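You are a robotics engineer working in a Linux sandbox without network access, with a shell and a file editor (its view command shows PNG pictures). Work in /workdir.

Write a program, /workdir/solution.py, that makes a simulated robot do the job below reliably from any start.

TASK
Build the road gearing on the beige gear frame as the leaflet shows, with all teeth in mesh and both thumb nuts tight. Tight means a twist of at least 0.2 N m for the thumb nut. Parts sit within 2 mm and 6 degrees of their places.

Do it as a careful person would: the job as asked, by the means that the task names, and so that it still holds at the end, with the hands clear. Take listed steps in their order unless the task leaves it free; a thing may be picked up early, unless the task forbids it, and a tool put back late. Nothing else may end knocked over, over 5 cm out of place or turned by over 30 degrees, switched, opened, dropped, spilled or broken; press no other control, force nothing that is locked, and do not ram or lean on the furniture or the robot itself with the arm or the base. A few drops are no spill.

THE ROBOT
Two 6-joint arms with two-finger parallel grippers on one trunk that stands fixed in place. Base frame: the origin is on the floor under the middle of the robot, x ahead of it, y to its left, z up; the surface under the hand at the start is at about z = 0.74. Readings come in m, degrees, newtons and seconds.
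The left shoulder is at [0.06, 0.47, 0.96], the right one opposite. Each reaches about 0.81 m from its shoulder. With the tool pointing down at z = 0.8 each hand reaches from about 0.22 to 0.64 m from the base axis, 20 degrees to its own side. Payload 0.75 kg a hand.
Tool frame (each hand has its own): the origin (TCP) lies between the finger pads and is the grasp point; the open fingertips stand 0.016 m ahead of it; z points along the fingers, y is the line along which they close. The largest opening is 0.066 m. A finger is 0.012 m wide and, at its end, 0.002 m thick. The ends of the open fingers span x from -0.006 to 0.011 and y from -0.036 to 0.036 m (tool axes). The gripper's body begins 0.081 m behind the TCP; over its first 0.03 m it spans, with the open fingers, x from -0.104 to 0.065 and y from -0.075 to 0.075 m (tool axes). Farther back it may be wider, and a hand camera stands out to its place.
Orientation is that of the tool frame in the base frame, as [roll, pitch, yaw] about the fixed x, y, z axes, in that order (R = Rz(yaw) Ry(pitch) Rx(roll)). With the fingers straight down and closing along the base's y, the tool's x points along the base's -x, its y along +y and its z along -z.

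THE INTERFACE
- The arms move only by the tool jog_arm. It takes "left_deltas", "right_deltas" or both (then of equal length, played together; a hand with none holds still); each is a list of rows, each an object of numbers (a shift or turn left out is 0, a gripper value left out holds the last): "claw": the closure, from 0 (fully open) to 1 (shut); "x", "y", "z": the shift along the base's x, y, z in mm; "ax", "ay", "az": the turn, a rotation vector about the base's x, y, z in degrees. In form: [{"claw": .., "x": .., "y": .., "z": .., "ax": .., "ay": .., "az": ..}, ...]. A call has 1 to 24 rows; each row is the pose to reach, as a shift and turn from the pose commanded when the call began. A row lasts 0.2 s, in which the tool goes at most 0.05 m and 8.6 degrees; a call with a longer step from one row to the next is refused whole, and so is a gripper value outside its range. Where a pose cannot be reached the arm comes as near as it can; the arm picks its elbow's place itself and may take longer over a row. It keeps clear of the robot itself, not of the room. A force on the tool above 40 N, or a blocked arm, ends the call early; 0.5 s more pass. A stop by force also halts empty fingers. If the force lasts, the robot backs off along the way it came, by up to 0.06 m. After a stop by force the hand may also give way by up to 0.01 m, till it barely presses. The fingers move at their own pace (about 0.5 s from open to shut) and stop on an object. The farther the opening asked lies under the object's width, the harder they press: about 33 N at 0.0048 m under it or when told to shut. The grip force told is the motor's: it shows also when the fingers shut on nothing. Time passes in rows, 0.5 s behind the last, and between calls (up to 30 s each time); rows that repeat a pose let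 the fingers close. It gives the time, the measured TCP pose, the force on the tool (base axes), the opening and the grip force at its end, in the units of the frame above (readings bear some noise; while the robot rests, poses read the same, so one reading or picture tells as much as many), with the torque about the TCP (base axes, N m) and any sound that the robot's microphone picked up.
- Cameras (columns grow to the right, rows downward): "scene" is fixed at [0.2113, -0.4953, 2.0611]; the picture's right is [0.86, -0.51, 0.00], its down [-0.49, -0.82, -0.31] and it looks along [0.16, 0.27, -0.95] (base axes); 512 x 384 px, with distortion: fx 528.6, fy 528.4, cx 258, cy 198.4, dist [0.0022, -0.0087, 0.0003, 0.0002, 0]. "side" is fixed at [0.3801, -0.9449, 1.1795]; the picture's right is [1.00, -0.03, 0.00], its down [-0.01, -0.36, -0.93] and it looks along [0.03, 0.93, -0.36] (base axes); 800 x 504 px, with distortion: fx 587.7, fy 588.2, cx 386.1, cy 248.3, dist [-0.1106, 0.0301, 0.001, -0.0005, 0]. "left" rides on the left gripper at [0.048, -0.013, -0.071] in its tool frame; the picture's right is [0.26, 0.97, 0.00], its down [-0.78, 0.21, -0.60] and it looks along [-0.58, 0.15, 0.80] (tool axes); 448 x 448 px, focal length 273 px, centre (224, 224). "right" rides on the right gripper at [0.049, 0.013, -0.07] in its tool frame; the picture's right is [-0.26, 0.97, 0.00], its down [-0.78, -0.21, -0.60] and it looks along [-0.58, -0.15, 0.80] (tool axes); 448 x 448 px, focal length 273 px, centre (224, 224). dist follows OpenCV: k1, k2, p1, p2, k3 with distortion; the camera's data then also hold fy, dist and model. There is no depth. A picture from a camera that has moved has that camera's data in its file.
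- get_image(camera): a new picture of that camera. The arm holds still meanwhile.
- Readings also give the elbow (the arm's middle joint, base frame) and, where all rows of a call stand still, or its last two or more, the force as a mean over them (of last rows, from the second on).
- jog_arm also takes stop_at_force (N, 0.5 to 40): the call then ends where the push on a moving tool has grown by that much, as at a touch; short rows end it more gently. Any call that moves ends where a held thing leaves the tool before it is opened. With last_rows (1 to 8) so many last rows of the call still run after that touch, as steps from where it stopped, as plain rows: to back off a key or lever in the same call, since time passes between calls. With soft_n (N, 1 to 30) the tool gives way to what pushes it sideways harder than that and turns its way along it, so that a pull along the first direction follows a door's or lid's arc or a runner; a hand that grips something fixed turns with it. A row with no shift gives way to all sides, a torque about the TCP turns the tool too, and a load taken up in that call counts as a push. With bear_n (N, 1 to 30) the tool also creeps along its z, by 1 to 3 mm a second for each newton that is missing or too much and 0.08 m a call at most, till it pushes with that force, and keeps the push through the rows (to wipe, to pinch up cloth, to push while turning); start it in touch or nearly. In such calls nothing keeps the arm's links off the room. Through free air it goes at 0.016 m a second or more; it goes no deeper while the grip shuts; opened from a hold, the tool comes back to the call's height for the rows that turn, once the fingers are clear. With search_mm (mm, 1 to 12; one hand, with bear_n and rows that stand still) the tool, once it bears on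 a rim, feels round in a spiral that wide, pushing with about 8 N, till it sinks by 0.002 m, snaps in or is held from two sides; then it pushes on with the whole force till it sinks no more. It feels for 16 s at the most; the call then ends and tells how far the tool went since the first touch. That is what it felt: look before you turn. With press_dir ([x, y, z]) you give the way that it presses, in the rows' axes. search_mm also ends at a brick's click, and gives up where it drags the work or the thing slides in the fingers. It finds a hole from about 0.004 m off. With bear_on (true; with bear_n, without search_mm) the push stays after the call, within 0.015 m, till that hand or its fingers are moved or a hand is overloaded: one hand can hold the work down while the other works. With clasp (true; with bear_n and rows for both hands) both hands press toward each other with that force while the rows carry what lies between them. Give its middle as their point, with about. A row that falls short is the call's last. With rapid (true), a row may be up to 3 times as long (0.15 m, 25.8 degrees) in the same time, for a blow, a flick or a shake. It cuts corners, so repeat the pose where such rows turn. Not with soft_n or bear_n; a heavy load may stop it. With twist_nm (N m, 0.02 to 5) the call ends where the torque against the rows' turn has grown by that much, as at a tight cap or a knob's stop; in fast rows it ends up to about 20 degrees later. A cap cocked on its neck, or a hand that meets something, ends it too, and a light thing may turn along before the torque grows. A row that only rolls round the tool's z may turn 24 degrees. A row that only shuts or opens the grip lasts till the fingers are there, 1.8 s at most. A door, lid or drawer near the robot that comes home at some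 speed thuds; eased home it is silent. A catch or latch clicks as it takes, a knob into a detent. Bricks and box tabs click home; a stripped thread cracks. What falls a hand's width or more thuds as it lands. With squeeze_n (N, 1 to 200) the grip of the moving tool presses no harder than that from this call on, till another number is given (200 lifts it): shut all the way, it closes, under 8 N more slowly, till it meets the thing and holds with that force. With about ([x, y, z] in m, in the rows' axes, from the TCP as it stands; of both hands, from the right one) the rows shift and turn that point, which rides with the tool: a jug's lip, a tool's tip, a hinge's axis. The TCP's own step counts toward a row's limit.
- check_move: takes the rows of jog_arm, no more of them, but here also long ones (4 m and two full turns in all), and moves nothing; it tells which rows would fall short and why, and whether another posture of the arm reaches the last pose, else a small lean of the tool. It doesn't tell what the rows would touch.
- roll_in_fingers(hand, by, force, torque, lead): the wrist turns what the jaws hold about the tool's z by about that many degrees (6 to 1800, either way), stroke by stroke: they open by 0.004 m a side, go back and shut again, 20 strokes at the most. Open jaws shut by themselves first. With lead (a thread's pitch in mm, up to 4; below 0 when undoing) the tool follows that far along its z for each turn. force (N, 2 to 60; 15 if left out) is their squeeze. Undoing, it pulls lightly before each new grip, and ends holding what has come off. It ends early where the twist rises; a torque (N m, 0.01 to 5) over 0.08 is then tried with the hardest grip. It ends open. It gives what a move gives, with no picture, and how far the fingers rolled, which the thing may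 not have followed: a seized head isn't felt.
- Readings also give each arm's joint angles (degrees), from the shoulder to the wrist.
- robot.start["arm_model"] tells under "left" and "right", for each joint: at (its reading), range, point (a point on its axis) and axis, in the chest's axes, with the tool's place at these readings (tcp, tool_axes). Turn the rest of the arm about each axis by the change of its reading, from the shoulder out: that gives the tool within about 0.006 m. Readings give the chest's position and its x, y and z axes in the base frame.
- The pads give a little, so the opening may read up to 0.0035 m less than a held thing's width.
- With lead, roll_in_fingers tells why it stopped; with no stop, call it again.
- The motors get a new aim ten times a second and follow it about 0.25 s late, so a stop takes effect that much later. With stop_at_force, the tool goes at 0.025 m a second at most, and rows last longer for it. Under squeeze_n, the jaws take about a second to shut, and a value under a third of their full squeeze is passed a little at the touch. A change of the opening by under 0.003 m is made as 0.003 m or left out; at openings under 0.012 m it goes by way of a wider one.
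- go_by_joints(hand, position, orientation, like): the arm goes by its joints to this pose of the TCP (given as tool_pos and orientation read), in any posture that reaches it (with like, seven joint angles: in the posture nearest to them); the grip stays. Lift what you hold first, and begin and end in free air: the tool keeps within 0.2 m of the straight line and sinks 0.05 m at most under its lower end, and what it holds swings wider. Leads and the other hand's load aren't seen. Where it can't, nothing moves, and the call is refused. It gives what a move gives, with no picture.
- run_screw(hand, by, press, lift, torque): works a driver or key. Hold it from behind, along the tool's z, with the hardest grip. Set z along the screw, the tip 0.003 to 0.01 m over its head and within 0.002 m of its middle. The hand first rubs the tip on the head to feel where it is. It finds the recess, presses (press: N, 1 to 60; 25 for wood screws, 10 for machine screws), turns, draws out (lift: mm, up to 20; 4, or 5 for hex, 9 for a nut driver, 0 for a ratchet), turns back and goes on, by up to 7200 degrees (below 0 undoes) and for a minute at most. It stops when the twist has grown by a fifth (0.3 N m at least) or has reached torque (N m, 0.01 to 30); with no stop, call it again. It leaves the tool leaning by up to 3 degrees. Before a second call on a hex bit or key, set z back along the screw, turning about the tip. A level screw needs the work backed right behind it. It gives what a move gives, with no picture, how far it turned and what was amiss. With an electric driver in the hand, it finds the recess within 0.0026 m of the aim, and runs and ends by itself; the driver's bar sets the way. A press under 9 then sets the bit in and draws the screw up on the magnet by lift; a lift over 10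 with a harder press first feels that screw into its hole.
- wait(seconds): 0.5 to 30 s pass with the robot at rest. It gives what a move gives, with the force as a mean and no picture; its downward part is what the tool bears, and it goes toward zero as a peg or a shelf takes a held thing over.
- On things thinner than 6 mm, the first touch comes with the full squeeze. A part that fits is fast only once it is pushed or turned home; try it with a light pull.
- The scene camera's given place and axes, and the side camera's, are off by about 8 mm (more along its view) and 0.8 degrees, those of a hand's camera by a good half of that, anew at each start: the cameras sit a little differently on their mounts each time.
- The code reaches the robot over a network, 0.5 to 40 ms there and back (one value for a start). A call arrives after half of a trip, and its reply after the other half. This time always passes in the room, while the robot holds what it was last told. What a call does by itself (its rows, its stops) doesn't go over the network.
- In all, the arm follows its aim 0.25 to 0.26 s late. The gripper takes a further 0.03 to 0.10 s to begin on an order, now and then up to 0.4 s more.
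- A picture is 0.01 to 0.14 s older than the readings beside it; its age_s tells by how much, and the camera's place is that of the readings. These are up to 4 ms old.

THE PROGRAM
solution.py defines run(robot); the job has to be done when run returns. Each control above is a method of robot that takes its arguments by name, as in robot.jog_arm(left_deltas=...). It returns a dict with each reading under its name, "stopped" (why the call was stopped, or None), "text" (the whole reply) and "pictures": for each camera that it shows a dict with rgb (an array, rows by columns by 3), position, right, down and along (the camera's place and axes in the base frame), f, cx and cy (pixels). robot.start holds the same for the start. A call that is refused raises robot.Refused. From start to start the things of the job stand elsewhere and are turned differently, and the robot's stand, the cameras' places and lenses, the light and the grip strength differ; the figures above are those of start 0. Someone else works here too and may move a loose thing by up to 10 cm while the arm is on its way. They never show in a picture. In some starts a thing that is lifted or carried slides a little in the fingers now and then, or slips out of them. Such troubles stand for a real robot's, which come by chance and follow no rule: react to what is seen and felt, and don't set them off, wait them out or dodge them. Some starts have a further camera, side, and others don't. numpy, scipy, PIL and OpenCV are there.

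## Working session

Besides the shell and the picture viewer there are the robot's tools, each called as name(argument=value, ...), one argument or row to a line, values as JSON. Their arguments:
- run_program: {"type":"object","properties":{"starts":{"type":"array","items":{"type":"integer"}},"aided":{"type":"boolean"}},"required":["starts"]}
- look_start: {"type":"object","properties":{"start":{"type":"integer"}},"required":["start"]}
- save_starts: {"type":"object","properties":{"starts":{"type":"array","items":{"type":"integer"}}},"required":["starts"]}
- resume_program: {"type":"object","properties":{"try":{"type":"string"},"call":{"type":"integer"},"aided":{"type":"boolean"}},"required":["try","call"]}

Start 0 reads:
clock: 0.0
left_tool_pos: [0.2887, 0.0065, 1.0379]
left_orientation: [178.8, -0.6, 179.7]
left_contact_force: [0.0, -0.9, 0.6]
left_torque: [0.01, -0.01, 0.01]
left_finger_gap: 0.066
left_gripper_force: 0.0
left_joint angles: [63.8, 38.3, 0.0, 36.4, 0.1, 106.7, 63.4]
left_elbow: [0.1631, 0.2612, 1.1578]
right_tool_pos: [0.3338, -0.2522, 1.0788]
right_orientation: [-179.3, -0.9, -179.9]
right_contact_force: [0.0, -0.6, -0.8]
right_torque: [-0.03, -0.02, 0.01]
right_finger_gap: 0.066
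right_gripper_force: 0.1
right_joint angles: [38.5, -1.0, 0.0, 87.7, 0.0, 94.5, 38.4]
right_elbow: [0.103, -0.4362, 1.261]
chest position: [0.0, 0.0001, 0.9599]
chest axes: [[1.0, 0.0004, 0.0], [-0.0004, 1.0, 0.0], [0.0, 0.0, 1.0]]
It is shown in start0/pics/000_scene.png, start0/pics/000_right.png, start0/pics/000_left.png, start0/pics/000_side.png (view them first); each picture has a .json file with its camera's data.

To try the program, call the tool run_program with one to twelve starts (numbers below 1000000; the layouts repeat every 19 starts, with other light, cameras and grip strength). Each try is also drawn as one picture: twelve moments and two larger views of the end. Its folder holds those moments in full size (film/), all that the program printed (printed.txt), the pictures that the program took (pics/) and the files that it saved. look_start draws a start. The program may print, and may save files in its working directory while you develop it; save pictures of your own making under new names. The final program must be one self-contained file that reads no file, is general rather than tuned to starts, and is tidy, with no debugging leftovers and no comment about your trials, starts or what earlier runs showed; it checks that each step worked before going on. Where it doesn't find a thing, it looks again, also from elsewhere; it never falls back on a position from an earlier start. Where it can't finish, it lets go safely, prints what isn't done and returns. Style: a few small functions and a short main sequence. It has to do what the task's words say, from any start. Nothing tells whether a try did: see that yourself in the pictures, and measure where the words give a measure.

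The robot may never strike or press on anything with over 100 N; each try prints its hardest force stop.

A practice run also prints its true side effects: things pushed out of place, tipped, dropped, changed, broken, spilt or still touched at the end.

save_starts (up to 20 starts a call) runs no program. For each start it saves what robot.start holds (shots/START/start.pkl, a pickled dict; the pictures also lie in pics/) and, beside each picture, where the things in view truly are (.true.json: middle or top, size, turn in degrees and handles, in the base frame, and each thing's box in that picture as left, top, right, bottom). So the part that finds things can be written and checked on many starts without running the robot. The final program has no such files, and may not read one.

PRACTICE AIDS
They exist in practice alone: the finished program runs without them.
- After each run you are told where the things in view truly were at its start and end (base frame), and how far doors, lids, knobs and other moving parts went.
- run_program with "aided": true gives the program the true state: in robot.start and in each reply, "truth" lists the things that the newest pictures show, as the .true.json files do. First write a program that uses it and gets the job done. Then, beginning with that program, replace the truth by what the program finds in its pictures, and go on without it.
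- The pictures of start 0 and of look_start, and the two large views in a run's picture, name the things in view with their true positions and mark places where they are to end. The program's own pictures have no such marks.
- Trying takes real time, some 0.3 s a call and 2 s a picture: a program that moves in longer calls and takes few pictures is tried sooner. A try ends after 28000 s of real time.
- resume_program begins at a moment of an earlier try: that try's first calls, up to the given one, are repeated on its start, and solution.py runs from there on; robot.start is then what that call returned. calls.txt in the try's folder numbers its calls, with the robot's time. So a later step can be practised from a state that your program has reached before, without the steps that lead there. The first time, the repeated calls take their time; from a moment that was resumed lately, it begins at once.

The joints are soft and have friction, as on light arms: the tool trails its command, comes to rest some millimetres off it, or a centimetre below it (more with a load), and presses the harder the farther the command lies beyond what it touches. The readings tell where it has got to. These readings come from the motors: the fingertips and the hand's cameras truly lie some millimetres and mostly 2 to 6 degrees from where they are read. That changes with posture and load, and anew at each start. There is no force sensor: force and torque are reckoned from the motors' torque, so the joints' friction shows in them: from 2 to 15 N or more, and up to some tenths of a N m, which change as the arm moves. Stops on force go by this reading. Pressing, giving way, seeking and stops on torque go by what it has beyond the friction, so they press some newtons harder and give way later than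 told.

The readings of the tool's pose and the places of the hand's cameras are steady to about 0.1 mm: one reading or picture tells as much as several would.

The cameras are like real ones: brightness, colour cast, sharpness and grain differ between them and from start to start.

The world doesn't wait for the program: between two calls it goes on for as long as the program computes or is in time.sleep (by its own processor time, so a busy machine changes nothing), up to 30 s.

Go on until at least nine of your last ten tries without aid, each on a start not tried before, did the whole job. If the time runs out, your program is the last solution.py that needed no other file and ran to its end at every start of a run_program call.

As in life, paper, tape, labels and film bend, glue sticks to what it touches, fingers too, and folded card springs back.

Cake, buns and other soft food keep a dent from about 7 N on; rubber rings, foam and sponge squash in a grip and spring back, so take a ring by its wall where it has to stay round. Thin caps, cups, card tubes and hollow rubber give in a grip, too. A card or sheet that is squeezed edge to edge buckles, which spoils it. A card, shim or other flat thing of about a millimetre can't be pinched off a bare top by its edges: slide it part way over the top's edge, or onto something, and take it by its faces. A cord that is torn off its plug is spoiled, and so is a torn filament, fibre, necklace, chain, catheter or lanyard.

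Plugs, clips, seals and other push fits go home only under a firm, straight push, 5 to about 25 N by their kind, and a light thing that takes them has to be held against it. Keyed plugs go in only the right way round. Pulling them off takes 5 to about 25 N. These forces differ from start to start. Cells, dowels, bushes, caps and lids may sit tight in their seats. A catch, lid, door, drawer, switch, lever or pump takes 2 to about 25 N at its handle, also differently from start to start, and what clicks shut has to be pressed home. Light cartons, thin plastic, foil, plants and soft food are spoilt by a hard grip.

```bash
cd /workdir; ls -laR . | head -50; cat start0/pics/*.json; nproc; free -g; python3 -c "import cv2, scipy, numpy; print(cv2.__version__, scipy.__version__, numpy.__version__)"; pip list 2>/dev/null
```

```text
.:
total 16
drwxr-xr-x  4 agent agent 4096 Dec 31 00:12 .
drwxr-xr-x 22 root  root  4096 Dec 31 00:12 ..
drwxr-xr-x  2 agent agent 4096 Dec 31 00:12 pics
drwxr-xr-x  3 agent agent 4096 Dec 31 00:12 start0

./pics:
total 8
drwxr-xr-x 2 agent agent 4096 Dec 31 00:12 .
drwxr-xr-x 4 agent agent 4096 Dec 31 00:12 ..

./start0:
total 12
drwxr-xr-x 3 agent agent 4096 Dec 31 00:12 .
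drwxr-xr-x 4 agent agent 4096 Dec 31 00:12 ..
drwxr-xr-x 2 agent agent 4096 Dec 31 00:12 pics

./start0/pics:
total 1352
drwxr-xr-x 2 agent agent   4096 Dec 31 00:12 .
drwxr-xr-x 3 agent agent   4096 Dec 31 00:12 ..
-rw-r--r-- 1 agent agent    197 Jan  1  1970 000_left.json
-rw-r--r-- 1 agent agent 269544 Jan  1  1970 000_left.png
-rw-r--r-- 1 agent agent    199 Jan  1  1970 000_right.json
-rw-r--r-- 1 agent agent 287910 Jan  1  1970 000_right.png
-rw-r--r-- 1 agent agent    277 Jan  1  1970 000_scene.json
-rw-r--r-- 1 agent agent 330040 Jan  1  1970 000_scene.png
-rw-r--r-- 1 agent agent    275 Jan  1  1970 000_side.json
-rw-r--r-- 1 agent agent 464687 Jan  1  1970 000_side.png
{"position": [0.2413, -0.0071, 1.1081], "right": [-0.2499, 0.968, 0.0239], "down": [0.784, 0.1878, 0.5918], "along": [0.5683, 0.1667, -0.8058], "f": 272.6, "cx": 224.0, "cy": 224.0, "age_s": 0.092}{"position": [0.2866, -0.2389, 1.1509], "right": [0.2556, 0.9667, -0.0165], "down": [0.7855, -0.1977, 0.5865], "along": [0.5637, -0.1629, -0.8098], "f": 272.6, "cx": 224.0, "cy": 224.0, "age_s": 0.1}{"position": [0.2113, -0.4953, 2.0611], "right": [0.8598, -0.5107, 0.0], "down": [-0.4852, -0.8169, -0.3118], "along": [0.1592, 0.2681, -0.9502], "f": 528.6, "cx": 258.0, "cy": 198.4, "fy": 528.4, "dist": [0.0022, -0.0087, 0.0003, 0.0002, 0], "model": "radial", "age_s": 0.079}{"position": [0.3801, -0.9449, 1.1795], "right": [0.9995, -0.0312, 0.0], "down": [-0.0111, -0.356, -0.9344], "along": [0.0291, 0.934, -0.3562], "f": 587.7, "cx": 386.1, "cy": 248.3, "fy": 588.2, "dist": [-0.1106, 0.0301, 0.001, -0.0005, 0], "model": "radial", "age_s": 0.108}2
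               total        used        free      shared  buff/cache   available
Mem:               3           0           3           0           0           3
Swap:              0           0           0
4.12.0 1.16.1 2.3.5
```

View /workdir/start0/pics/000_scene.png

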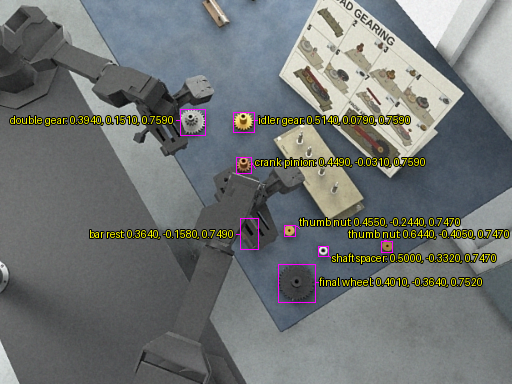

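View /workdir/start0/pics/000_right.png

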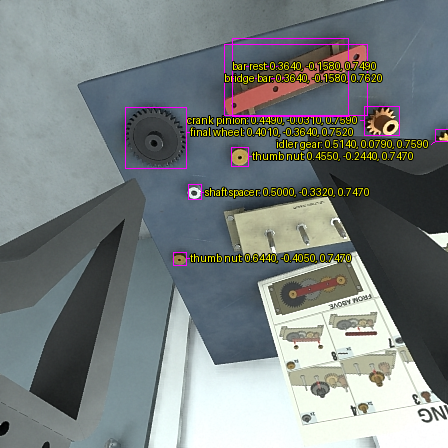

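View /workdir/start0/pics/000_left.png

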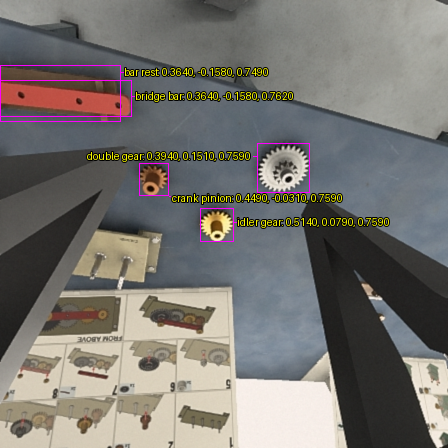

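View /workdir/start0/pics/000_side.png

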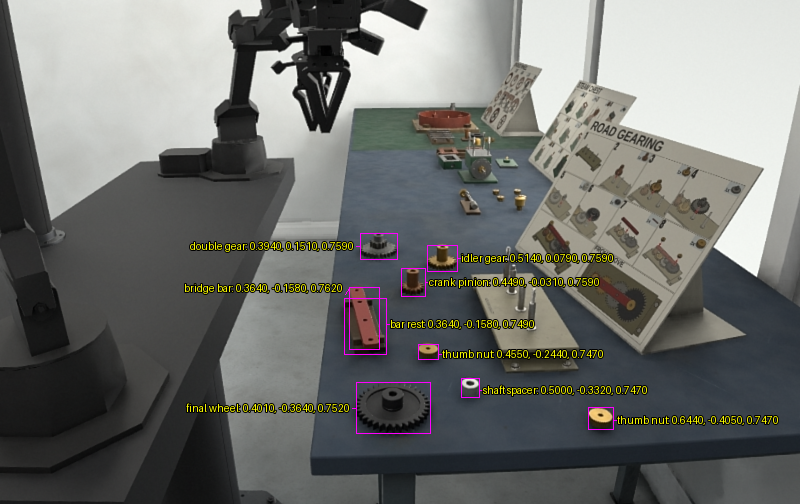

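save_starts(
  starts=[0,1,2,3,4,5,6,7,8,9,10,11,12,13,14,15,16,17,18],
)

```text
shots/0: start.pkl, pics/000_scene.true.json, pics/000_right.true.json, pics/000_left.true.json, pics/000_side.true.json
shots/1: start.pkl, pics/000_scene.true.json, pics/000_right.true.json, pics/000_left.true.json, pics/000_side.true.json
shots/2: start.pkl, pics/000_scene.true.json, pics/000_right.true.json, pics/000_left.true.json, pics/000_side.true.json
shots/3: start.pkl, pics/000_scene.true.json, pics/000_right.true.json, pics/000_left.true.json, pics/000_side.true.json
shots/4: start.pkl, pics/000_scene.true.json, pics/000_right.true.json, pics/000_left.true.json, pics/000_side.true.json
shots/5: start.pkl, pics/000_scene.true.json, pics/000_right.true.json, pics/000_left.true.json, pics/000_side.true.json
shots/6: start.pkl, pics/000_scene.true.json, pics/000_right.true.json, pics/000_left.true.json, pics/000_side.true.json
shots/7: start.pkl, pics/000_scene.true.json, pics/000_right.true.json, pics/000_left.true.json, pics/000_side.true.json
shots/8: start.pkl, pics/000_scene.true.json, pics/000_right.true.json, pics/000_left.true.json, pics/000_side.true.json
shots/9: start.pkl, pics/000_scene.true.json, pics/000_right.true.json, pics/000_left.true.json, pics/000_side.true.json
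shots/10: start.pkl, pics/000_scene.true.json, pics/000_right.true.json, pics/000_left.true.json, pics/000_side.true.json
shots/11: start.pkl, pics/000_scene.true.json, pics/000_right.true.json, pics/000_left.true.json, pics/000_side.true.json
shots/12: start.pkl, pics/000_scene.true.json, pics/000_right.true.json, pics/000_left.true.json, pics/000_side.true.json
shots/13: start.pkl, pics/000_scene.true.json, pics/000_right.true.json, pics/000_left.true.json, pics/000_side.true.json
shots/14: start.pkl, pics/000_scene.true.json, pics/000_right.true.json, pics/000_left.true.json, pics/000_side.true.json
shots/15: start.pkl, pics/000_scene.true.json, pics/000_right.true.json, pics/000_left.true.json, pics/000_side.true.json
shots/16: start.pkl, pics/000_scene.true.json, pics/000_right.true.json, pics/000_left.true.json, pics/000_side.true.json
shots/17: start.pkl, pics/000_scene.true.json, pics/000_right.true.json, pics/000_left.true.json, pics/000_side.true.json
shots/18: start.pkl, pics/000_scene.true.json, pics/000_right.true.json, pics/000_left.true.json, pics/000_side.true.json
```

```bash
cd /workdir; ls shots/0 shots/0/pics; for f in shots/0/pics/*.true.json; do echo $f; cat $f; echo; done; python3 -c "
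import pickle
d=pickle.load(open('shots/0/start.pkl','rb'))
for k,v in d.items():
    if k=='pictures':
        for c,p in v.items(): print(c,{a:(b if a!='rgb' else b.shape) for a,b in p.items()})
    else: print(repr(k),v)
"
```

```text
shots/0:
pics
start.pkl

shots/0/pics:
000_left.json
000_left.png
000_left.true.json
000_right.json
000_right.png
000_right.true.json
000_scene.json
000_scene.png
000_scene.true.json
000_side.json
000_side.png
000_side.true.json
shots/0/pics/000_left.true.json
{"time_s": 0.0, "things": [{"name": "crank pinion", "centre": [0.449, -0.031, 0.759], "size": [0.04, 0.039, 0.038], "yaw": -155.0, "tilt": 0, "foot_top_z": [0.74, 0.778], "box": [139, 163, 168, 195]}, {"name": "idler gear", "centre": [0.514, 0.079, 0.759], "size": [0.055, 0.055, 0.038], "yaw": -172.0, "tilt": 0, "foot_top_z": [0.74, 0.778], "box": [200, 208, 233, 241]}, {"name": "double gear", "centre": [0.394, 0.151, 0.759], "size": [0.075, 0.075, 0.038], "yaw": 166.0, "tilt": 0, "foot_top_z": [0.74, 0.778], "box": [257, 143, 309, 192]}, {"name": "shaft spacer", "centre": [0.5, -0.332, 0.747], "size": [0.022, 0.022, 0.014], "yaw": 101.0, "tilt": 0, "foot_top_z": [0.74, 0.754]}, {"name": "final wheel", "centre": [0.401, -0.364, 0.752], "size": [0.09, 0.09, 0.024], "yaw": -38.0, "tilt": 0, "foot_top_z": [0.74, 0.764]}, {"name": "bridge bar", "centre": [0.364, -0.158, 0.762], "size": [0.185, 0.022, 0.008], "yaw": -82.0, "tilt": 0, "foot_top_z": [0.758, 0.766], "box": [0, 80, 131, 116]}, {"name": "thumb nut", "centre": [0.644, -0.405, 0.747], "size": [0.027, 0.027, 0.013], "yaw": -86.0, "tilt": 0, "foot_top_z": [0.74, 0.753]}, {"name": "thumb nut", "centre": [0.455, -0.244, 0.747], "size": [0.027, 0.027, 0.013], "yaw": 88.0, "tilt": 0, "foot_top_z": [0.74, 0.753]}, {"name": "bar rest",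 "centre": [0.364, -0.158, 0.749], "size": [0.15, 0.045, 0.018], "yaw": -82.0, "tilt": 0, "foot_top_z": [0.74, 0.758], "box": [0, 65, 120, 121]}]}
shots/0/pics/000_right.true.json
{"time_s": 0.0, "things": [{"name": "crank pinion", "centre": [0.449, -0.031, 0.759], "size": [0.04, 0.039, 0.038], "yaw": -155.0, "tilt": 0, "foot_top_z": [0.74, 0.778], "box": [364, 106, 399, 135]}, {"name": "idler gear", "centre": [0.514, 0.079, 0.759], "size": [0.055, 0.055, 0.038], "yaw": -172.0, "tilt": 0, "foot_top_z": [0.74, 0.778], "box": [435, 129, 448, 141]}, {"name": "double gear", "centre": [0.394, 0.151, 0.759], "size": [0.075, 0.075, 0.038], "yaw": 166.0, "tilt": 0, "foot_top_z": [0.74, 0.778]}, {"name": "shaft spacer", "centre": [0.5, -0.332, 0.747], "size": [0.022, 0.022, 0.014], "yaw": 101.0, "tilt": 0, "foot_top_z": [0.74, 0.754], "box": [188, 184, 201, 199]}, {"name": "final wheel", "centre": [0.401, -0.364, 0.752], "size": [0.09, 0.09, 0.024], "yaw": -38.0, "tilt": 0, "foot_top_z": [0.74, 0.764], "box": [125, 107, 186, 168]}, {"name": "bridge bar", "centre": [0.364, -0.158, 0.762], "size": [0.185, 0.022, 0.008], "yaw": -82.0, "tilt": 0, "foot_top_z": [0.758, 0.766], "box": [224, 44, 367, 115]}, {"name": "thumb nut", "centre": [0.644, -0.405, 0.747], "size": [0.027, 0.027, 0.013], "yaw": -86.0, "tilt": 0, "foot_top_z": [0.74, 0.753], "box": [173, 252, 186, 265]}, {"name": "thumb nut", "centre": [0.455, -0.244, 0.747], "size": [0.027, 0.027, 0.013], "yaw": 88.0, "tilt": 0, "foot_top_z": [0.74, 0.753], "box": [231, 147, 248, 166]}, {"name": "bar rest", "centre": [0.364, -0.158, 0.749], "size": [0.15, 0.045, 0.018], "yaw": -82.0, "tilt": 0, "foot_top_z": [0.74, 0.758], "box": [232, 38, 348, 116]}]}
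shots/0/pics/000_scene.true.json
{"time_s": 0.0, "things": [{"name": "crank pinion", "centre": [0.449, -0.031, 0.759], "size": [0.04, 0.039, 0.038], "yaw": -155.0, "tilt": 0, "foot_top_z": [0.74, 0.778], "box": [236, 157, 251, 173]}, {"name": "idler gear", "centre": [0.514, 0.079, 0.759], "size": [0.055, 0.055, 0.038], "yaw": -172.0, "tilt": 0, "foot_top_z": [0.74, 0.778], "box": [233, 112, 254, 132]}, {"name": "double gear", "centre": [0.394, 0.151, 0.759], "size": [0.075, 0.075, 0.038], "yaw": 166.0, "tilt": 0, "foot_top_z": [0.74, 0.778], "box": [180, 109, 205, 135]}, {"name": "shaft spacer", "centre": [0.5, -0.332, 0.747], "size": [0.022, 0.022, 0.014], "yaw": 101.0, "tilt": 0, "foot_top_z": [0.74, 0.754], "box": [318, 246, 328, 256]}, {"name": "final wheel", "centre": [0.401, -0.364, 0.752], "size": [0.09, 0.09, 0.024], "yaw": -38.0, "tilt": 0, "foot_top_z": [0.74, 0.764], "box": [278, 264, 315, 302]}, {"name": "bridge bar", "centre": [0.364, -0.158, 0.762], "size": [0.185, 0.022, 0.008], "yaw": -82.0, "tilt": 0, "foot_top_z": [0.758, 0.766]}, {"name": "thumb nut", "centre": [0.644, -0.405, 0.747], "size": [0.027, 0.027, 0.013], "yaw": -86.0, "tilt": 0, "foot_top_z": [0.74, 0.753], "box": [381, 241, 392, 252]}, {"name": "thumb nut", "centre": [0.455, -0.244, 0.747], "size": [0.027, 0.027, 0.013], "yaw": 88.0, "tilt": 0, "foot_top_z": [0.74, 0.753], "box": [284, 225, 295, 236]}, {"name": "bar rest", "centre": [0.364, -0.158, 0.749], "size": [0.15, 0.045, 0.018], "yaw": -82.0, "tilt": 0, "foot_top_z": [0.74, 0.758], "box": [240, 218, 258, 249]}]}
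shots/0/pics/000_side.true.json
{"time_s": 0.0, "things": [{"name": "crank pinion", "centre": [0.449, -0.031, 0.759], "size": [0.04, 0.039, 0.038], "yaw": -155.0, "tilt": 0, "foot_top_z": [0.74, 0.778], "box": [401, 268, 425, 296]}, {"name": "idler gear", "centre": [0.514, 0.079, 0.759], "size": [0.055, 0.055, 0.038], "yaw": -172.0, "tilt": 0, "foot_top_z": [0.74, 0.778], "box": [427, 245, 457, 271]}, {"name": "double gear", "centre": [0.394, 0.151, 0.759], "size": [0.075, 0.075, 0.038], "yaw": 166.0, "tilt": 0, "foot_top_z": [0.74, 0.778], "box": [360, 233, 397, 259]}, {"name": "shaft spacer", "centre": [0.5, -0.332, 0.747], "size": [0.022, 0.022, 0.014], "yaw": 101.0, "tilt": 0, "foot_top_z": [0.74, 0.754], "box": [461, 378, 479, 397]}, {"name": "final wheel", "centre": [0.401, -0.364, 0.752], "size": [0.09, 0.09, 0.024], "yaw": -38.0, "tilt": 0, "foot_top_z": [0.74, 0.764], "box": [356, 382, 430, 433]}, {"name": "bridge bar", "centre": [0.364, -0.158, 0.762], "size": [0.185, 0.022, 0.008], "yaw": -82.0, "tilt": 0, "foot_top_z": [0.758, 0.766], "box": [349, 287, 379, 349]}, {"name": "thumb nut", "centre": [0.644, -0.405, 0.747], "size": [0.027, 0.027, 0.013], "yaw": -86.0, "tilt": 0, "foot_top_z": [0.74, 0.753], "box": [588, 407, 613, 429]}, {"name": "thumb nut", "centre": [0.455, -0.244, 0.747], "size": [0.027, 0.027, 0.013], "yaw": 88.0, "tilt": 0, "foot_top_z": [0.74, 0.753], "box": [418, 344, 438, 359]}, {"name": "bar rest", "centre": [0.364, -0.158, 0.749], "size": [0.15, 0.045, 0.018], "yaw": -82.0, "tilt": 0, "foot_top_z": [0.74, 0.758], "box": [344, 298, 386, 354]}]}
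'stopped' None
'text' clock: 0.0
left_tool_pos: [0.2887, 0.0065, 1.0379]
left_orientation: [178.8, -0.6, 179.7]
left_contact_force: [0.0, -0.9, 0.6]
left_torque: [0.01, -0.01, 0.01]
left_finger_gap: 0.066
left_gripper_force: 0.0
left_joint angles: [63.8, 38.3, 0.0, 36.4, 0.1, 106.7, 63.4]
left_elbow: [0.1631, 0.2612, 1.1578]
right_tool_pos: [0.3338, -0.2522, 1.0788]
right_orientation: [-179.3, -0.9, -179.9]
right_contact_force: [0.0, -0.6, -0.8]
right_torque: [-0.03, -0.02, 0.01]
right_finger_gap: 0.066
right_gripper_force: 0.1
right_joint angles: [38.5, -1.0, 0.0, 87.7, 0.0, 94.5, 38.4]
right_elbow: [0.103, -0.4362, 1.261]
chest position: [0.0, 0.0001, 0.9599]
chest axes: [[1.0, 0.0004, 0.0], [-0.0004, 1.0, 0.0], [0.0, 0.0, 1.0]]
'clock' 0.0
'left_tool_pos' [0.2887, 0.0065, 1.0379]
'left_orientation' [178.8, -0.6, 179.7]
'left_contact_force' [0.0, -0.9, 0.6]
'left_torque' [0.01, -0.01, 0.01]
'left_finger_gap' 0.066
'left_gripper_force' 0.0
'left_joint angles' [63.8, 38.3, 0.0, 36.4, 0.1, 106.7, 63.4]
'left_elbow' [0.1631, 0.2612, 1.1578]
'right_tool_pos' [0.3338, -0.2522, 1.0788]
'right_orientation' [-179.3, -0.9, -179.9]
'right_contact_force' [0.0, -0.6, -0.8]
'right_torque' [-0.03, -0.02, 0.01]
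'right_finger_gap' 0.066
'right_gripper_force' 0.1
'right_joint angles' [38.5, -1.0, 0.0, 87.7, 0.0, 94.5, 38.4]
'right_elbow' [0.103, -0.4362, 1.261]
'chest position' [0.0, 0.0001, 0.9599]
'chest axes' [[1.0, 0.0004, 0.0], [-0.0004, 1.0, 0.0], [0.0, 0.0, 1.0]]
scene {'position': array([ 0.2113, -0.4953,  2.0611]), 'right': array([ 0.8598, -0.5107,  0.    ]), 'down': array([-0.4852, -0.8169, -0.3118]), 'along': array([ 0.1592,  0.2681, -0.9502]), 'f': 528.6, 'cx': 258.0, 'cy': 198.4, 'fy': 528.4, 'dist': array([ 0.0022, -0.0087,  0.0003,  0.0002,  0.    ]), 'model': 'radial', 'age_s': 0.079, 'rgb': (384, 512, 3)}
right {'position': array([ 0.2866, -0.2389,  1.1509]), 'right': array([ 0.2556,  0.9667, -0.0165]), 'down': array([ 0.7855, -0.1977,  0.5865]), 'along': array([ 0.5637, -0.1629, -0.8098]), 'f': 272.6, 'cx': 224.0, 'cy': 224.0, 'age_s': 0.1, 'rgb': (448, 448, 3)}
left {'position': array([ 0.2413, -0.0071,  1.1081]), 'right': array([-0.2499,  0.968 ,  0.0239]), 'down': array([0.784 , 0.1878, 0.5918]), 'along': array([ 0.5683,  0.1667, -0.8058]), 'f': 272.6, 'cx': 224.0, 'cy': 224.0, 'age_s': 0.092, 'rgb': (448, 448, 3)}
side {'position': array([ 0.3801, -0.9449,  1.1795]), 'right': array([ 0.9995, -0.0312,  0.    ]), 'down': array([-0.0111, -0.356 , -0.9344]), 'along': array([ 0.0291,  0.934 , -0.3562]), 'f': 587.7, 'cx': 386.1, 'cy': 248.3, 'fy': 588.2, 'dist': array([-0.1106,  0.0301,  0.001 , -0.0005,  0.    ]), 'model': 'radial', 'age_s': 0.108, 'rgb': (504, 800, 3)}
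'arm_model' {'left': {'at': [63.75, 38.31, 0.0, 36.39, 0.05, 106.7, 63.44], 'range': [[-175.0, 175.0], [-104.0, 70.0], [0.0, 0.0], [2.0, 178.0], [-175.0, 175.0], [-105.0, 126.0], [-175.0, 175.0]], 'point': [[0.06, 0.47, -0.0481], [0.06, 0.47, 0.0], [0.06, 0.47, 0.0], [0.1629, 0.2613, 0.1985], [0.2482, 0.0883, 0.2513], [0.2909, 0.0018, 0.2776], [0.2897, 0.004, 0.1729]], 'axis': [[0.0, 0.0, -1.0], [0.8969, 0.4423, 0.0], [0.0, 0.0, 0.0], [0.8969, 0.4423, 0.0], [-0.4266, 0.8651, -0.2639], [0.897, 0.4421, -0.0009], [0.0116, -0.0216, 0.9997]], 'slides': [False, False, False, False, False, False, False], 'tcp': [0.2887, 0.0061, 0.078], 'tool_axes': [[-0.9999, 0.0048, 0.011], [0.005, 0.9998, 0.0215], [-0.0108, 0.0216, -0.9997]]}, 'right': {'at': [38.47, -1.0, 0.0, 87.66, 0.03, 94.51, 38.36], 'range': [[-175.0, 175.0], [-104.0, 70.0], [0.0, 0.0], [2.0, 178.0], [-175.0, 175.0], [-105.0, 126.0], [-175.0, 175.0]], 'point': [[0.06, -0.47, -0.048], [0.06, -0.47, 0.0], [0.06, -0.47, 0.0], [0.1025, -0.4362, 0.301], [0.2588, -0.312, 0.3127], [0.337, -0.2499, 0.3185], [0.3353, -0.2512, 0.2138]], 'axis': [[0.0, 0.0, 1.0], [-0.6221, 0.7829, 0.0], [0.0, 0.0, 0.0], [-0.6221, 0.7829, 0.0], [0.7816, 0.621, 0.0583], [-0.6221, 0.7829, 0.0005], [-0.0163, -0.0124, -0.9998]], 'slides': [False, False, False, False, False, False, False], 'tcp': [0.3338, -0.2524, 0.1188], 'tool_axes': [[-0.9999, -0.001, 0.0155], [-0.0012, 0.9999, -0.0123], [-0.0155, -0.0124, -0.9998]]}}
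```

```bash
cd /workdir; mkdir -p v; python3 -c "
import pickle,json,cv2,numpy as np
S=[];D=[]
for s in range(19):
    d=pickle.load(open(f'shots/{s}/start.pkl','rb'))
    t=json.load(open(f'shots/{s}/pics/000_scene.true.json'))
    print(s, d['left_tool_pos'], d['right_tool_pos'], list(d['pictures']), d['pictures']['scene']['position'], d['pictures']['scene']['rgb'].shape, d['pictures']['left']['f'], d['arm_model']['left']['point'][1], d['chest position'])
    for th in t['things']: print('    ',th['name'],th['centre'],th['size'],th['yaw'])
    S.append(d['pictures']['scene']['rgb']); D.append(d['pictures']['side']['rgb'])
def mont(L,n):
    while len(L)%n: L.append(np.zeros_like(L[0]))
    return np.vstack([np.hstack(L[i:i+n]) for i in range(0,len(L),n)])
cv2.imwrite('v/scenes_a.png',mont(S[:9],3)[...,::-1])
cv2.imwrite('v/scenes_b.png',mont(S[9:],4)[...,::-1])
cv2.imwrite('v/sides_a.png',mont(D[:6],2)[...,::-1])
"
```

```text
0 [0.2887, 0.0065, 1.0379] [0.3338, -0.2522, 1.0788] ['scene', 'right', 'left', 'side'] [ 0.2113 -0.4953  2.0611] (384, 512, 3) 272.6 [0.06, 0.47, 0.0] [0.0, 0.0001, 0.9599]
     crank pinion [0.449, -0.031, 0.759] [0.04, 0.039, 0.038] -155.0
     idler gear [0.514, 0.079, 0.759] [0.055, 0.055, 0.038] -172.0
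     double gear [0.394, 0.151, 0.759] [0.075, 0.075, 0.038] 166.0
     shaft spacer [0.5, -0.332, 0.747] [0.022, 0.022, 0.014] 101.0
     final wheel [0.401, -0.364, 0.752] [0.09, 0.09, 0.024] -38.0
     bridge bar [0.364, -0.158, 0.762] [0.185, 0.022, 0.008] -82.0
     thumb nut [0.644, -0.405, 0.747] [0.027, 0.027, 0.013] -86.0
     thumb nut [0.455, -0.244, 0.747] [0.027, 0.027, 0.013] 88.0
     bar rest [0.364, -0.158, 0.749] [0.15, 0.045, 0.018] -82.0
1 [0.3094, 0.172, 1.0595] [0.3417, -0.083, 0.9855] ['scene', 'right', 'left', 'side'] [ 0.3051 -0.2421  1.7354] (384, 512, 3) 272.6 [0.06, 0.47, 0.0] [-0.0, -0.0002, 0.9599]
     crank pinion [0.418, 0.134, 0.759] [0.04, 0.039, 0.038] 119.0
     idler gear [0.578, 0.19, 0.759] [0.055, 0.055, 0.038] -97.0
     double gear [0.475, 0.236, 0.759] [0.075, 0.075, 0.038] -180.0
     shaft spacer [0.369, -0.035, 0.747] [0.022, 0.022, 0.014] 96.0
     final wheel [0.348, -0.197, 0.752] [0.09, 0.09, 0.024] -97.0
     bridge bar [0.306, 0.065, 0.762] [0.185, 0.022, 0.008] -90.0
     thumb nut [0.368, 0.255, 0.747] [0.027, 0.027, 0.013] 138.0
     thumb nut [0.543, -0.22, 0.747] [0.027, 0.027, 0.013] 95.0
     bar rest [0.306, 0.065, 0.749] [0.15, 0.045, 0.018] -90.0
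2 [0.3306, 0.126, 0.9867] [0.3643, -0.2038, 1.0197] ['scene', 'right', 'left', 'side'] [ 0.1092 -0.1208  1.6892] (384, 512, 3) 272.6 [0.06, 0.47, 0.0] [-0.0001, -0.0001, 0.9598]
     crank pinion [0.431, 0.231, 0.759] [0.04, 0.039, 0.038] -162.0
     idler gear [0.548, 0.197, 0.759] [0.055, 0.055, 0.038] -38.0
     double gear [0.358, 0.127, 0.759] [0.075, 0.075, 0.038] 122.0
     shaft spacer [0.443, -0.12, 0.747] [0.022, 0.022, 0.014] -116.0
     final wheel [0.345, -0.258, 0.752] [0.09, 0.09, 0.024] -65.0
     bridge bar [0.32, -0.032, 0.762] [0.185, 0.022, 0.008] -108.0
     thumb nut [0.444, -0.268, 0.747] [0.027, 0.027, 0.013] -111.0
     thumb nut [0.463, 0.068, 0.747] [0.027, 0.027, 0.013] 135.0
     bar rest [0.32, -0.032, 0.749] [0.15, 0.045, 0.018] -108.0
     leaflet [0.726, -0.095, 0.873] [0.42, 0.193, 0.265] -95.0
3 [0.3468, 0.2869, 1.0836] [0.3435, -0.0778, 1.0131] ['scene', 'right', 'left', 'side'] [ 0.2125 -0.1511  1.7622] (384, 512, 3) 272.6 [0.06, 0.47, 0.0] [0.0, 0.0001, 0.9602]
     crank pinion [0.362, 0.307, 0.759] [0.04, 0.039, 0.038] 3.0
     idler gear [0.526, 0.163, 0.759] [0.055, 0.055, 0.038] -2.0
     double gear [0.466, 0.302, 0.759] [0.075, 0.075, 0.038] 166.0
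     shaft spacer [0.414, -0.228, 0.747] [0.022, 0.022, 0.014] -133.0
     final wheel [0.514, -0.26, 0.752] [0.09, 0.09, 0.024] 3.0
     bridge bar [0.284, -0.154, 0.762] [0.185, 0.022, 0.008] -97.0
     thumb nut [0.399, 0.198, 0.747] [0.027, 0.027, 0.013] -100.0
     thumb nut [0.367, 0.108, 0.747] [0.027, 0.027, 0.013] -54.0
     bar rest [0.284, -0.154, 0.749] [0.15, 0.045, 0.018] -97.0
     valve spindle [0.527, 0.528, 0.765] [0.128, 0.015, 0.015] -90.0
     leaflet [0.734, -0.06, 0.873] [0.42, 0.193, 0.265] -88.0
4 [0.3236, 0.143, 1.0514] [0.3311, -0.1211, 1.0069] ['scene', 'right', 'left', 'side'] [ 0.5415 -0.0293  2.1165] (384, 512, 3) 272.6 [0.06, 0.47, 0.0] [-0.0, 0.0001, 0.96]
     crank pinion [0.425, -0.017, 0.759] [0.04, 0.039, 0.038] 91.0
     idler gear [0.347, 0.102, 0.759] [0.055, 0.055, 0.038] 176.0
     double gear [0.365, 0.298, 0.759] [0.075, 0.075, 0.038] -175.0
     shaft spacer [0.372, -0.178, 0.747] [0.022, 0.022, 0.014] 156.0
     final wheel [0.289, -0.264, 0.752] [0.09, 0.09, 0.024] 80.0
     bridge bar [0.292, -0.088, 0.762] [0.185, 0.022, 0.008] -90.0
     thumb nut [0.543, 0.241, 0.747] [0.027, 0.027, 0.013] -71.0
     thumb nut [0.401, -0.243, 0.747] [0.027, 0.027, 0.013] 180.0
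     bar rest [0.292, -0.088, 0.749] [0.15, 0.045, 0.018] -90.0
5 [0.3483, 0.0555, 0.9849] [0.3777, -0.2725, 1.0093] ['scene', 'right', 'left', 'side'] [ 0.4133 -0.3105  2.1307] (384, 512, 3) 272.6 [0.06, 0.47, 0.0] [-0.0, 0.0, 0.96]
     crank pinion [0.418, -0.114, 0.759] [0.04, 0.039, 0.038] 102.0
     idler gear [0.359, 0.071, 0.759] [0.055, 0.055, 0.038] -149.0
     double gear [0.397, 0.189, 0.759] [0.075, 0.075, 0.038] 143.0
     shaft spacer [0.466, -0.308, 0.747] [0.022, 0.022, 0.014] 0.0
     final wheel [0.34, -0.351, 0.752] [0.09, 0.09, 0.024] -21.0
     bridge bar [0.305, -0.16, 0.762] [0.185, 0.022, 0.008] -82.0
     thumb nut [0.437, -0.002, 0.747] [0.027, 0.027, 0.013] 6.0
     thumb nut [0.459, -0.35, 0.747] [0.027, 0.027, 0.013] 85.0
     bar rest [0.305, -0.16, 0.749] [0.15, 0.045, 0.018] -82.0
6 [0.3073, 0.1758, 1.0536] [0.2688, -0.1049, 1.0773] ['scene', 'right', 'left', 'side'] [ 0.2568 -0.1455  1.7571] (384, 512, 3) 272.6 [0.06, 0.47, 0.0] [-0.0001, 0.0, 0.9602]
     crank pinion [0.348, 0.162, 0.759] [0.04, 0.039, 0.038] -43.0
     idler gear [0.408, 0.345, 0.759] [0.055, 0.055, 0.038] -5.0
     double gear [0.456, 0.194, 0.759] [0.075, 0.075, 0.038] 118.0
     shaft spacer [0.341, -0.237, 0.747] [0.022, 0.022, 0.014] 44.0
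     final wheel [0.455, -0.037, 0.752] [0.09, 0.09, 0.024] 154.0
     bridge bar [0.332, 0.019, 0.762] [0.185, 0.022, 0.008] -70.0
     thumb nut [0.394, -0.208, 0.747] [0.027, 0.027, 0.013] -14.0
     thumb nut [0.534, -0.187, 0.747] [0.027, 0.027, 0.013] -68.0
     bar rest [0.332, 0.019, 0.749] [0.15, 0.045, 0.018] -70.0
7 [0.3209, 0.1497, 1.0222] [0.3591, -0.213, 1.0411] ['scene', 'right', 'left', 'side'] [ 0.2381 -0.0411  1.7831] (384, 512, 3) 272.6 [0.06, 0.47, 0.0] [-0.0002, -0.0, 0.9601]
     crank pinion [0.456, 0.009, 0.759] [0.04, 0.039, 0.038] -155.0
     idler gear [0.518, 0.242, 0.759] [0.055, 0.055, 0.038] 62.0
     double gear [0.316, 0.262, 0.759] [0.075, 0.075, 0.038] 178.0
     shaft spacer [0.576, -0.233, 0.747] [0.022, 0.022, 0.014] 107.0
     final wheel [0.343, -0.21, 0.752] [0.09, 0.09, 0.024] -44.0
     bridge bar [0.34, 0.042, 0.762] [0.185, 0.022, 0.008] -113.0
     thumb nut [0.482, -0.174, 0.747] [0.027, 0.027, 0.013] 4.0
     thumb nut [0.378, -0.089, 0.747] [0.027, 0.027, 0.013] 5.0
     bar rest [0.34, 0.042, 0.749] [0.15, 0.045, 0.018] -113.0
8 [0.3494, 0.0496, 0.9848] [0.3088, -0.1733, 1.0613] ['scene', 'right', 'left', 'side'] [ 0.532  -0.031   2.1131] (384, 512, 3) 272.6 [0.06, 0.47, 0.0] [-0.0, 0.0, 0.9599]
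     crank pinion [0.375, 0.147, 0.759] [0.04, 0.039, 0.038] -137.0
     idler gear [0.362, 0.257, 0.759] [0.055, 0.055, 0.038] -72.0
     double gear [0.375, -0.066, 0.759] [0.075, 0.075, 0.038] -13.0
     shaft spacer [0.498, -0.234, 0.747] [0.022, 0.022, 0.014] 142.0
     final wheel [0.306, -0.254, 0.752] [0.09, 0.09, 0.024] -30.0
     bridge bar [0.291, -0.085, 0.762] [0.185, 0.022, 0.008] -90.0
     thumb nut [0.405, -0.149, 0.747] [0.027, 0.027, 0.013] 152.0
     thumb nut [0.352, 0.035, 0.747] [0.027, 0.027, 0.013] 178.0
     bar rest [0.291, -0.085, 0.749] [0.15, 0.045, 0.018] -90.0
     leaflet [0.708, 0.034, 0.873] [0.42, 0.193, 0.265] -105.0
9 [0.3161, 0.1592, 1.0405] [0.2812, -0.0639, 1.0714] ['scene', 'right', 'left', 'side'] [0.0904 0.3173 1.7774] (384, 512, 3) 272.6 [0.06, 0.47, 0.0] [0.0002, 0.0002, 0.9599]
     crank pinion [0.497, -0.21, 0.759] [0.04, 0.039, 0.038] -126.0
     idler gear [0.506, 0.279, 0.759] [0.055, 0.055, 0.038] -90.0
     double gear [0.308, 0.362, 0.759] [0.075, 0.075, 0.038] 103.0
     shaft spacer [0.402, -0.04, 0.747] [0.022, 0.022, 0.014] -62.0
     final wheel [0.318, -0.209, 0.752] [0.09, 0.09, 0.024] -83.0
     bridge bar [0.297, 0.022, 0.762] [0.185, 0.022, 0.008] -108.0
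     thumb nut [0.285, 0.224, 0.747] [0.027, 0.027, 0.013] 145.0
     thumb nut [0.607, -0.265, 0.747] [0.027, 0.027, 0.013] 8.0
     bar rest [0.297, 0.022, 0.749] [0.15, 0.045, 0.018] -108.0
10 [0.3159, 0.1595, 1.0436] [0.3328, -0.118, 0.9867] ['scene', 'right', 'left', 'side'] [ 0.5293 -0.1376  1.7518] (384, 512, 3) 272.6 [0.06, 0.47, 0.0] [0.0001, -0.0002, 0.96]
     crank pinion [0.652, 0.24, 0.759] [0.04, 0.039, 0.038] -77.0
     idler gear [0.508, 0.324, 0.759] [0.055, 0.055, 0.038] 176.0
     double gear [0.402, 0.21, 0.759] [0.075, 0.075, 0.038] 90.0
     shaft spacer [0.467, 0.015, 0.747] [0.022, 0.022, 0.014] -80.0
     final wheel [0.4, -0.234, 0.752] [0.09, 0.09, 0.024] -176.0
     bridge bar [0.301, -0.077, 0.762] [0.185, 0.022, 0.008] -94.0
     thumb nut [0.384, 0.035, 0.747] [0.027, 0.027, 0.013] 27.0
     thumb nut [0.416, -0.062, 0.747] [0.027, 0.027, 0.013] 65.0
     bar rest [0.301, -0.077, 0.749] [0.15, 0.045, 0.018] -94.0
11 [0.3116, 0.1679, 1.0886] [0.3254, -0.1385, 1.049] ['scene', 'right', 'left', 'side'] [ 0.5692 -0.1568  2.0729] (384, 512, 3) 272.6 [0.06, 0.47, 0.0] [-0.0001, -0.0001, 0.9599]
     crank pinion [0.342, 0.096, 0.759] [0.04, 0.039, 0.038] -2.0
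     idler gear [0.414, -0.114, 0.759] [0.055, 0.055, 0.038] 93.0
     double gear [0.393, 0.25, 0.759] [0.075, 0.075, 0.038] 10.0
     shaft spacer [0.4, -0.188, 0.747] [0.022, 0.022, 0.014] -139.0
     final wheel [0.296, -0.259, 0.752] [0.09, 0.09, 0.024] -41.0
     bridge bar [0.284, -0.051, 0.762] [0.185, 0.022, 0.008] -81.0
     thumb nut [0.422, 0.048, 0.747] [0.027, 0.027, 0.013] -58.0
     thumb nut [0.503, -0.24, 0.747] [0.027, 0.027, 0.013] 169.0
     bar rest [0.284, -0.051, 0.749] [0.15, 0.045, 0.018] -81.0
12 [0.4519, 0.3459, 1.0158] [0.3428, -0.0806, 1.0255] ['scene', 'right', 'left', 'side'] [ 0.1453 -0.1557  2.1153] (384, 512, 3) 272.6 [0.06, 0.47, 0.0] [0.0001, 0.0002, 0.96]
     crank pinion [0.408, 0.189, 0.759] [0.04, 0.039, 0.038] -51.0
     idler gear [0.543, 0.282, 0.759] [0.055, 0.055, 0.038] -119.0
     double gear [0.439, 0.28, 0.759] [0.075, 0.075, 0.038] 3.0
     shaft spacer [0.563, -0.19, 0.747] [0.022, 0.022, 0.014] 153.0
     final wheel [0.381, -0.212, 0.752] [0.09, 0.09, 0.024] -119.0
     bridge bar [0.359, 0.026, 0.762] [0.185, 0.022, 0.008] -118.0
     thumb nut [0.307, 0.27, 0.747] [0.027, 0.027, 0.013] -174.0
     thumb nut [0.66, 0.088, 0.747] [0.027, 0.027, 0.013] 146.0
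     bar rest [0.359, 0.026, 0.749] [0.15, 0.045, 0.018] -118.0
     spindle rest [0.576, 0.575, 0.753] [0.1, 0.035, 0.027] -90.0
     cylinder oiler [0.696, 0.56, 0.759] [0.026, 0.026, 0.038] -90.0
13 [0.3481, 0.2323, 1.045] [0.3397, -0.0917, 0.9861] ['scene', 'right', 'left', 'side'] [ 0.2433 -0.0134  1.7569] (384, 512, 3) 272.6 [0.06, 0.47, 0.0] [0.0001, -0.0, 0.9598]
     crank pinion [0.445, 0.021, 0.759] [0.04, 0.039, 0.038] -174.0
     idler gear [0.466, 0.293, 0.759] [0.055, 0.055, 0.038] 154.0
     double gear [0.34, 0.233, 0.759] [0.075, 0.075, 0.038] -139.0
     shaft spacer [0.449, 0.136, 0.747] [0.022, 0.022, 0.014] 100.0
     final wheel [0.457, -0.203, 0.752] [0.09, 0.09, 0.024] 120.0
     bridge bar [0.337, -0.046, 0.762] [0.185, 0.022, 0.008] -102.0
     thumb nut [0.609, 0.182, 0.747] [0.027, 0.027, 0.013] 14.0
     thumb nut [0.518, 0.2, 0.747] [0.027, 0.027, 0.013] -155.0
     bar rest [0.337, -0.046, 0.749] [0.15, 0.045, 0.018] -102.0
14 [0.3596, 0.2832, 1.1086] [0.347, -0.0557, 0.9847] ['scene', 'right', 'left', 'side'] [0.6836 0.0939 1.7177] (384, 512, 3) 272.6 [0.06, 0.47, 0.0] [-0.0002, -0.0001, 0.96]
     crank pinion [0.569, 0.16, 0.761] [0.04, 0.039, 0.038] 14.0
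     idler gear [0.479, 0.011, 0.759] [0.055, 0.055, 0.038] 171.0
     double gear [0.426, 0.29, 0.759] [0.075, 0.075, 0.038] 133.0
     shaft spacer [0.381, -0.271, 0.747] [0.022, 0.022, 0.014] -112.0
     final wheel [0.433, -0.113, 0.752] [0.09, 0.09, 0.024] 10.0
     bridge bar [0.32, -0.113, 0.762] [0.185, 0.022, 0.008] -107.0
     thumb nut [0.318, 0.144, 0.747] [0.027, 0.027, 0.013] -15.0
     thumb nut [0.456, -0.197, 0.747] [0.027, 0.027, 0.013] 165.0
     bar rest [0.32, -0.113, 0.749] [0.15, 0.045, 0.018] -107.0
15 [0.3452, 0.0737, 0.9855] [0.3048, -0.1795, 1.1062] ['scene', 'right', 'left', 'side'] [-0.0592  0.0747  2.0292] (384, 512, 3) 272.6 [0.06, 0.47, 0.0] [-0.0002, 0.0001, 0.96]
     crank pinion [0.427, 0.035, 0.759] [0.04, 0.039, 0.038] 111.0
     idler gear [0.526, 0.193, 0.759] [0.055, 0.055, 0.038] 32.0
     double gear [0.344, 0.2, 0.759] [0.075, 0.075, 0.038] 27.0
     shaft spacer [0.384, -0.03, 0.747] [0.022, 0.022, 0.014] -81.0
     final wheel [0.383, -0.267, 0.752] [0.09, 0.09, 0.024] -165.0
     bridge bar [0.292, -0.001, 0.762] [0.185, 0.022, 0.008] -101.0
     thumb nut [0.565, -0.277, 0.747] [0.027, 0.027, 0.013] 118.0
     thumb nut [0.423, -0.088, 0.747] [0.027, 0.027, 0.013] -161.0
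     bar rest [0.292, -0.001, 0.749] [0.15, 0.045, 0.018] -101.0
     leaflet [0.742, -0.045, 0.873] [0.42, 0.193, 0.265] -91.0
16 [0.3496, 0.0432, 0.9846] [0.356, -0.219, 1.0541] ['scene', 'right', 'left', 'side'] [-0.0347 -0.2876  2.0776] (384, 512, 3) 272.6 [0.06, 0.47, 0.0] [-0.0, -0.0, 0.96]
     crank pinion [0.409, -0.008, 0.759] [0.04, 0.039, 0.038] 12.0
     idler gear [0.443, -0.108, 0.759] [0.055, 0.055, 0.038] 5.0
     double gear [0.345, 0.119, 0.759] [0.075, 0.075, 0.038] 121.0
     shaft spacer [0.377, -0.312, 0.747] [0.022, 0.022, 0.014] 42.0
     final wheel [0.36, -0.407, 0.752] [0.09, 0.09, 0.024] -167.0
     bridge bar [0.304, -0.192, 0.762] [0.185, 0.022, 0.008] -90.0
     thumb nut [0.485, 0.044, 0.747] [0.027, 0.027, 0.013] 86.0
     thumb nut [0.424, -0.18, 0.747] [0.027, 0.027, 0.013] 174.0
     bar rest [0.304, -0.192, 0.749] [0.15, 0.045, 0.018] -90.0
     valve spindle [0.577, 0.378, 0.765] [0.128, 0.015, 0.015] -90.0
17 [0.4137, 0.2432, 1.0146] [0.3307, -0.1217, 0.9866] ['scene', 'right', 'left', 'side'] [0.1256 0.1426 1.7465] (384, 512, 3) 272.6 [0.06, 0.47, 0.0] [-0.0002, 0.0001, 0.9599]
     crank pinion [0.47, 0.103, 0.759] [0.04, 0.039, 0.038] 105.0
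     idler gear [0.476, 0.183, 0.759] [0.055, 0.055, 0.038] 78.0
     double gear [0.365, 0.246, 0.759] [0.075, 0.075, 0.038] -40.0
     shaft spacer [0.426, -0.072, 0.747] [0.022, 0.022, 0.014] -166.0
     final wheel [0.39, -0.216, 0.752] [0.09, 0.09, 0.024] -109.0
     bridge bar [0.306, 0.055, 0.762] [0.185, 0.022, 0.008] -89.0
     thumb nut [0.614, 0.218, 0.747] [0.027, 0.027, 0.013] 85.0
     thumb nut [0.492, -0.166, 0.747] [0.027, 0.027, 0.013] 140.0
     bar rest [0.306, 0.055, 0.749] [0.15, 0.045, 0.018] -89.0
     valve spindle [0.577, 0.578, 0.765] [0.128, 0.015, 0.015] -90.0
18 [0.3181, 0.1548, 1.0568] [0.3355, -0.1072, 1.0441] ['scene', 'right', 'left', 'side'] [ 0.1028 -0.099   1.7337] (384, 512, 3) 272.6 [0.06, 0.47, 0.0] [-0.0, -0.0, 0.9601]
     crank pinion [0.551, 0.215, 0.759] [0.04, 0.039, 0.038] -9.0
     idler gear [0.509, 0.312, 0.759] [0.055, 0.055, 0.038] -4.0
     double gear [0.377, 0.242, 0.759] [0.075, 0.075, 0.038] 80.0
     shaft spacer [0.644, -0.184, 0.747] [0.022, 0.022, 0.014] -21.0
     final wheel [0.337, -0.229, 0.752] [0.09, 0.09, 0.024] 128.0
     bridge bar [0.327, 0.055, 0.762] [0.185, 0.022, 0.008] -83.0
     thumb nut [0.41, -0.025, 0.747] [0.027, 0.027, 0.013] -24.0
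     thumb nut [0.455, 0.093, 0.747] [0.027, 0.027, 0.013] 167.0
     bar rest [0.327, 0.055, 0.749] [0.15, 0.045, 0.018] -83.0
```

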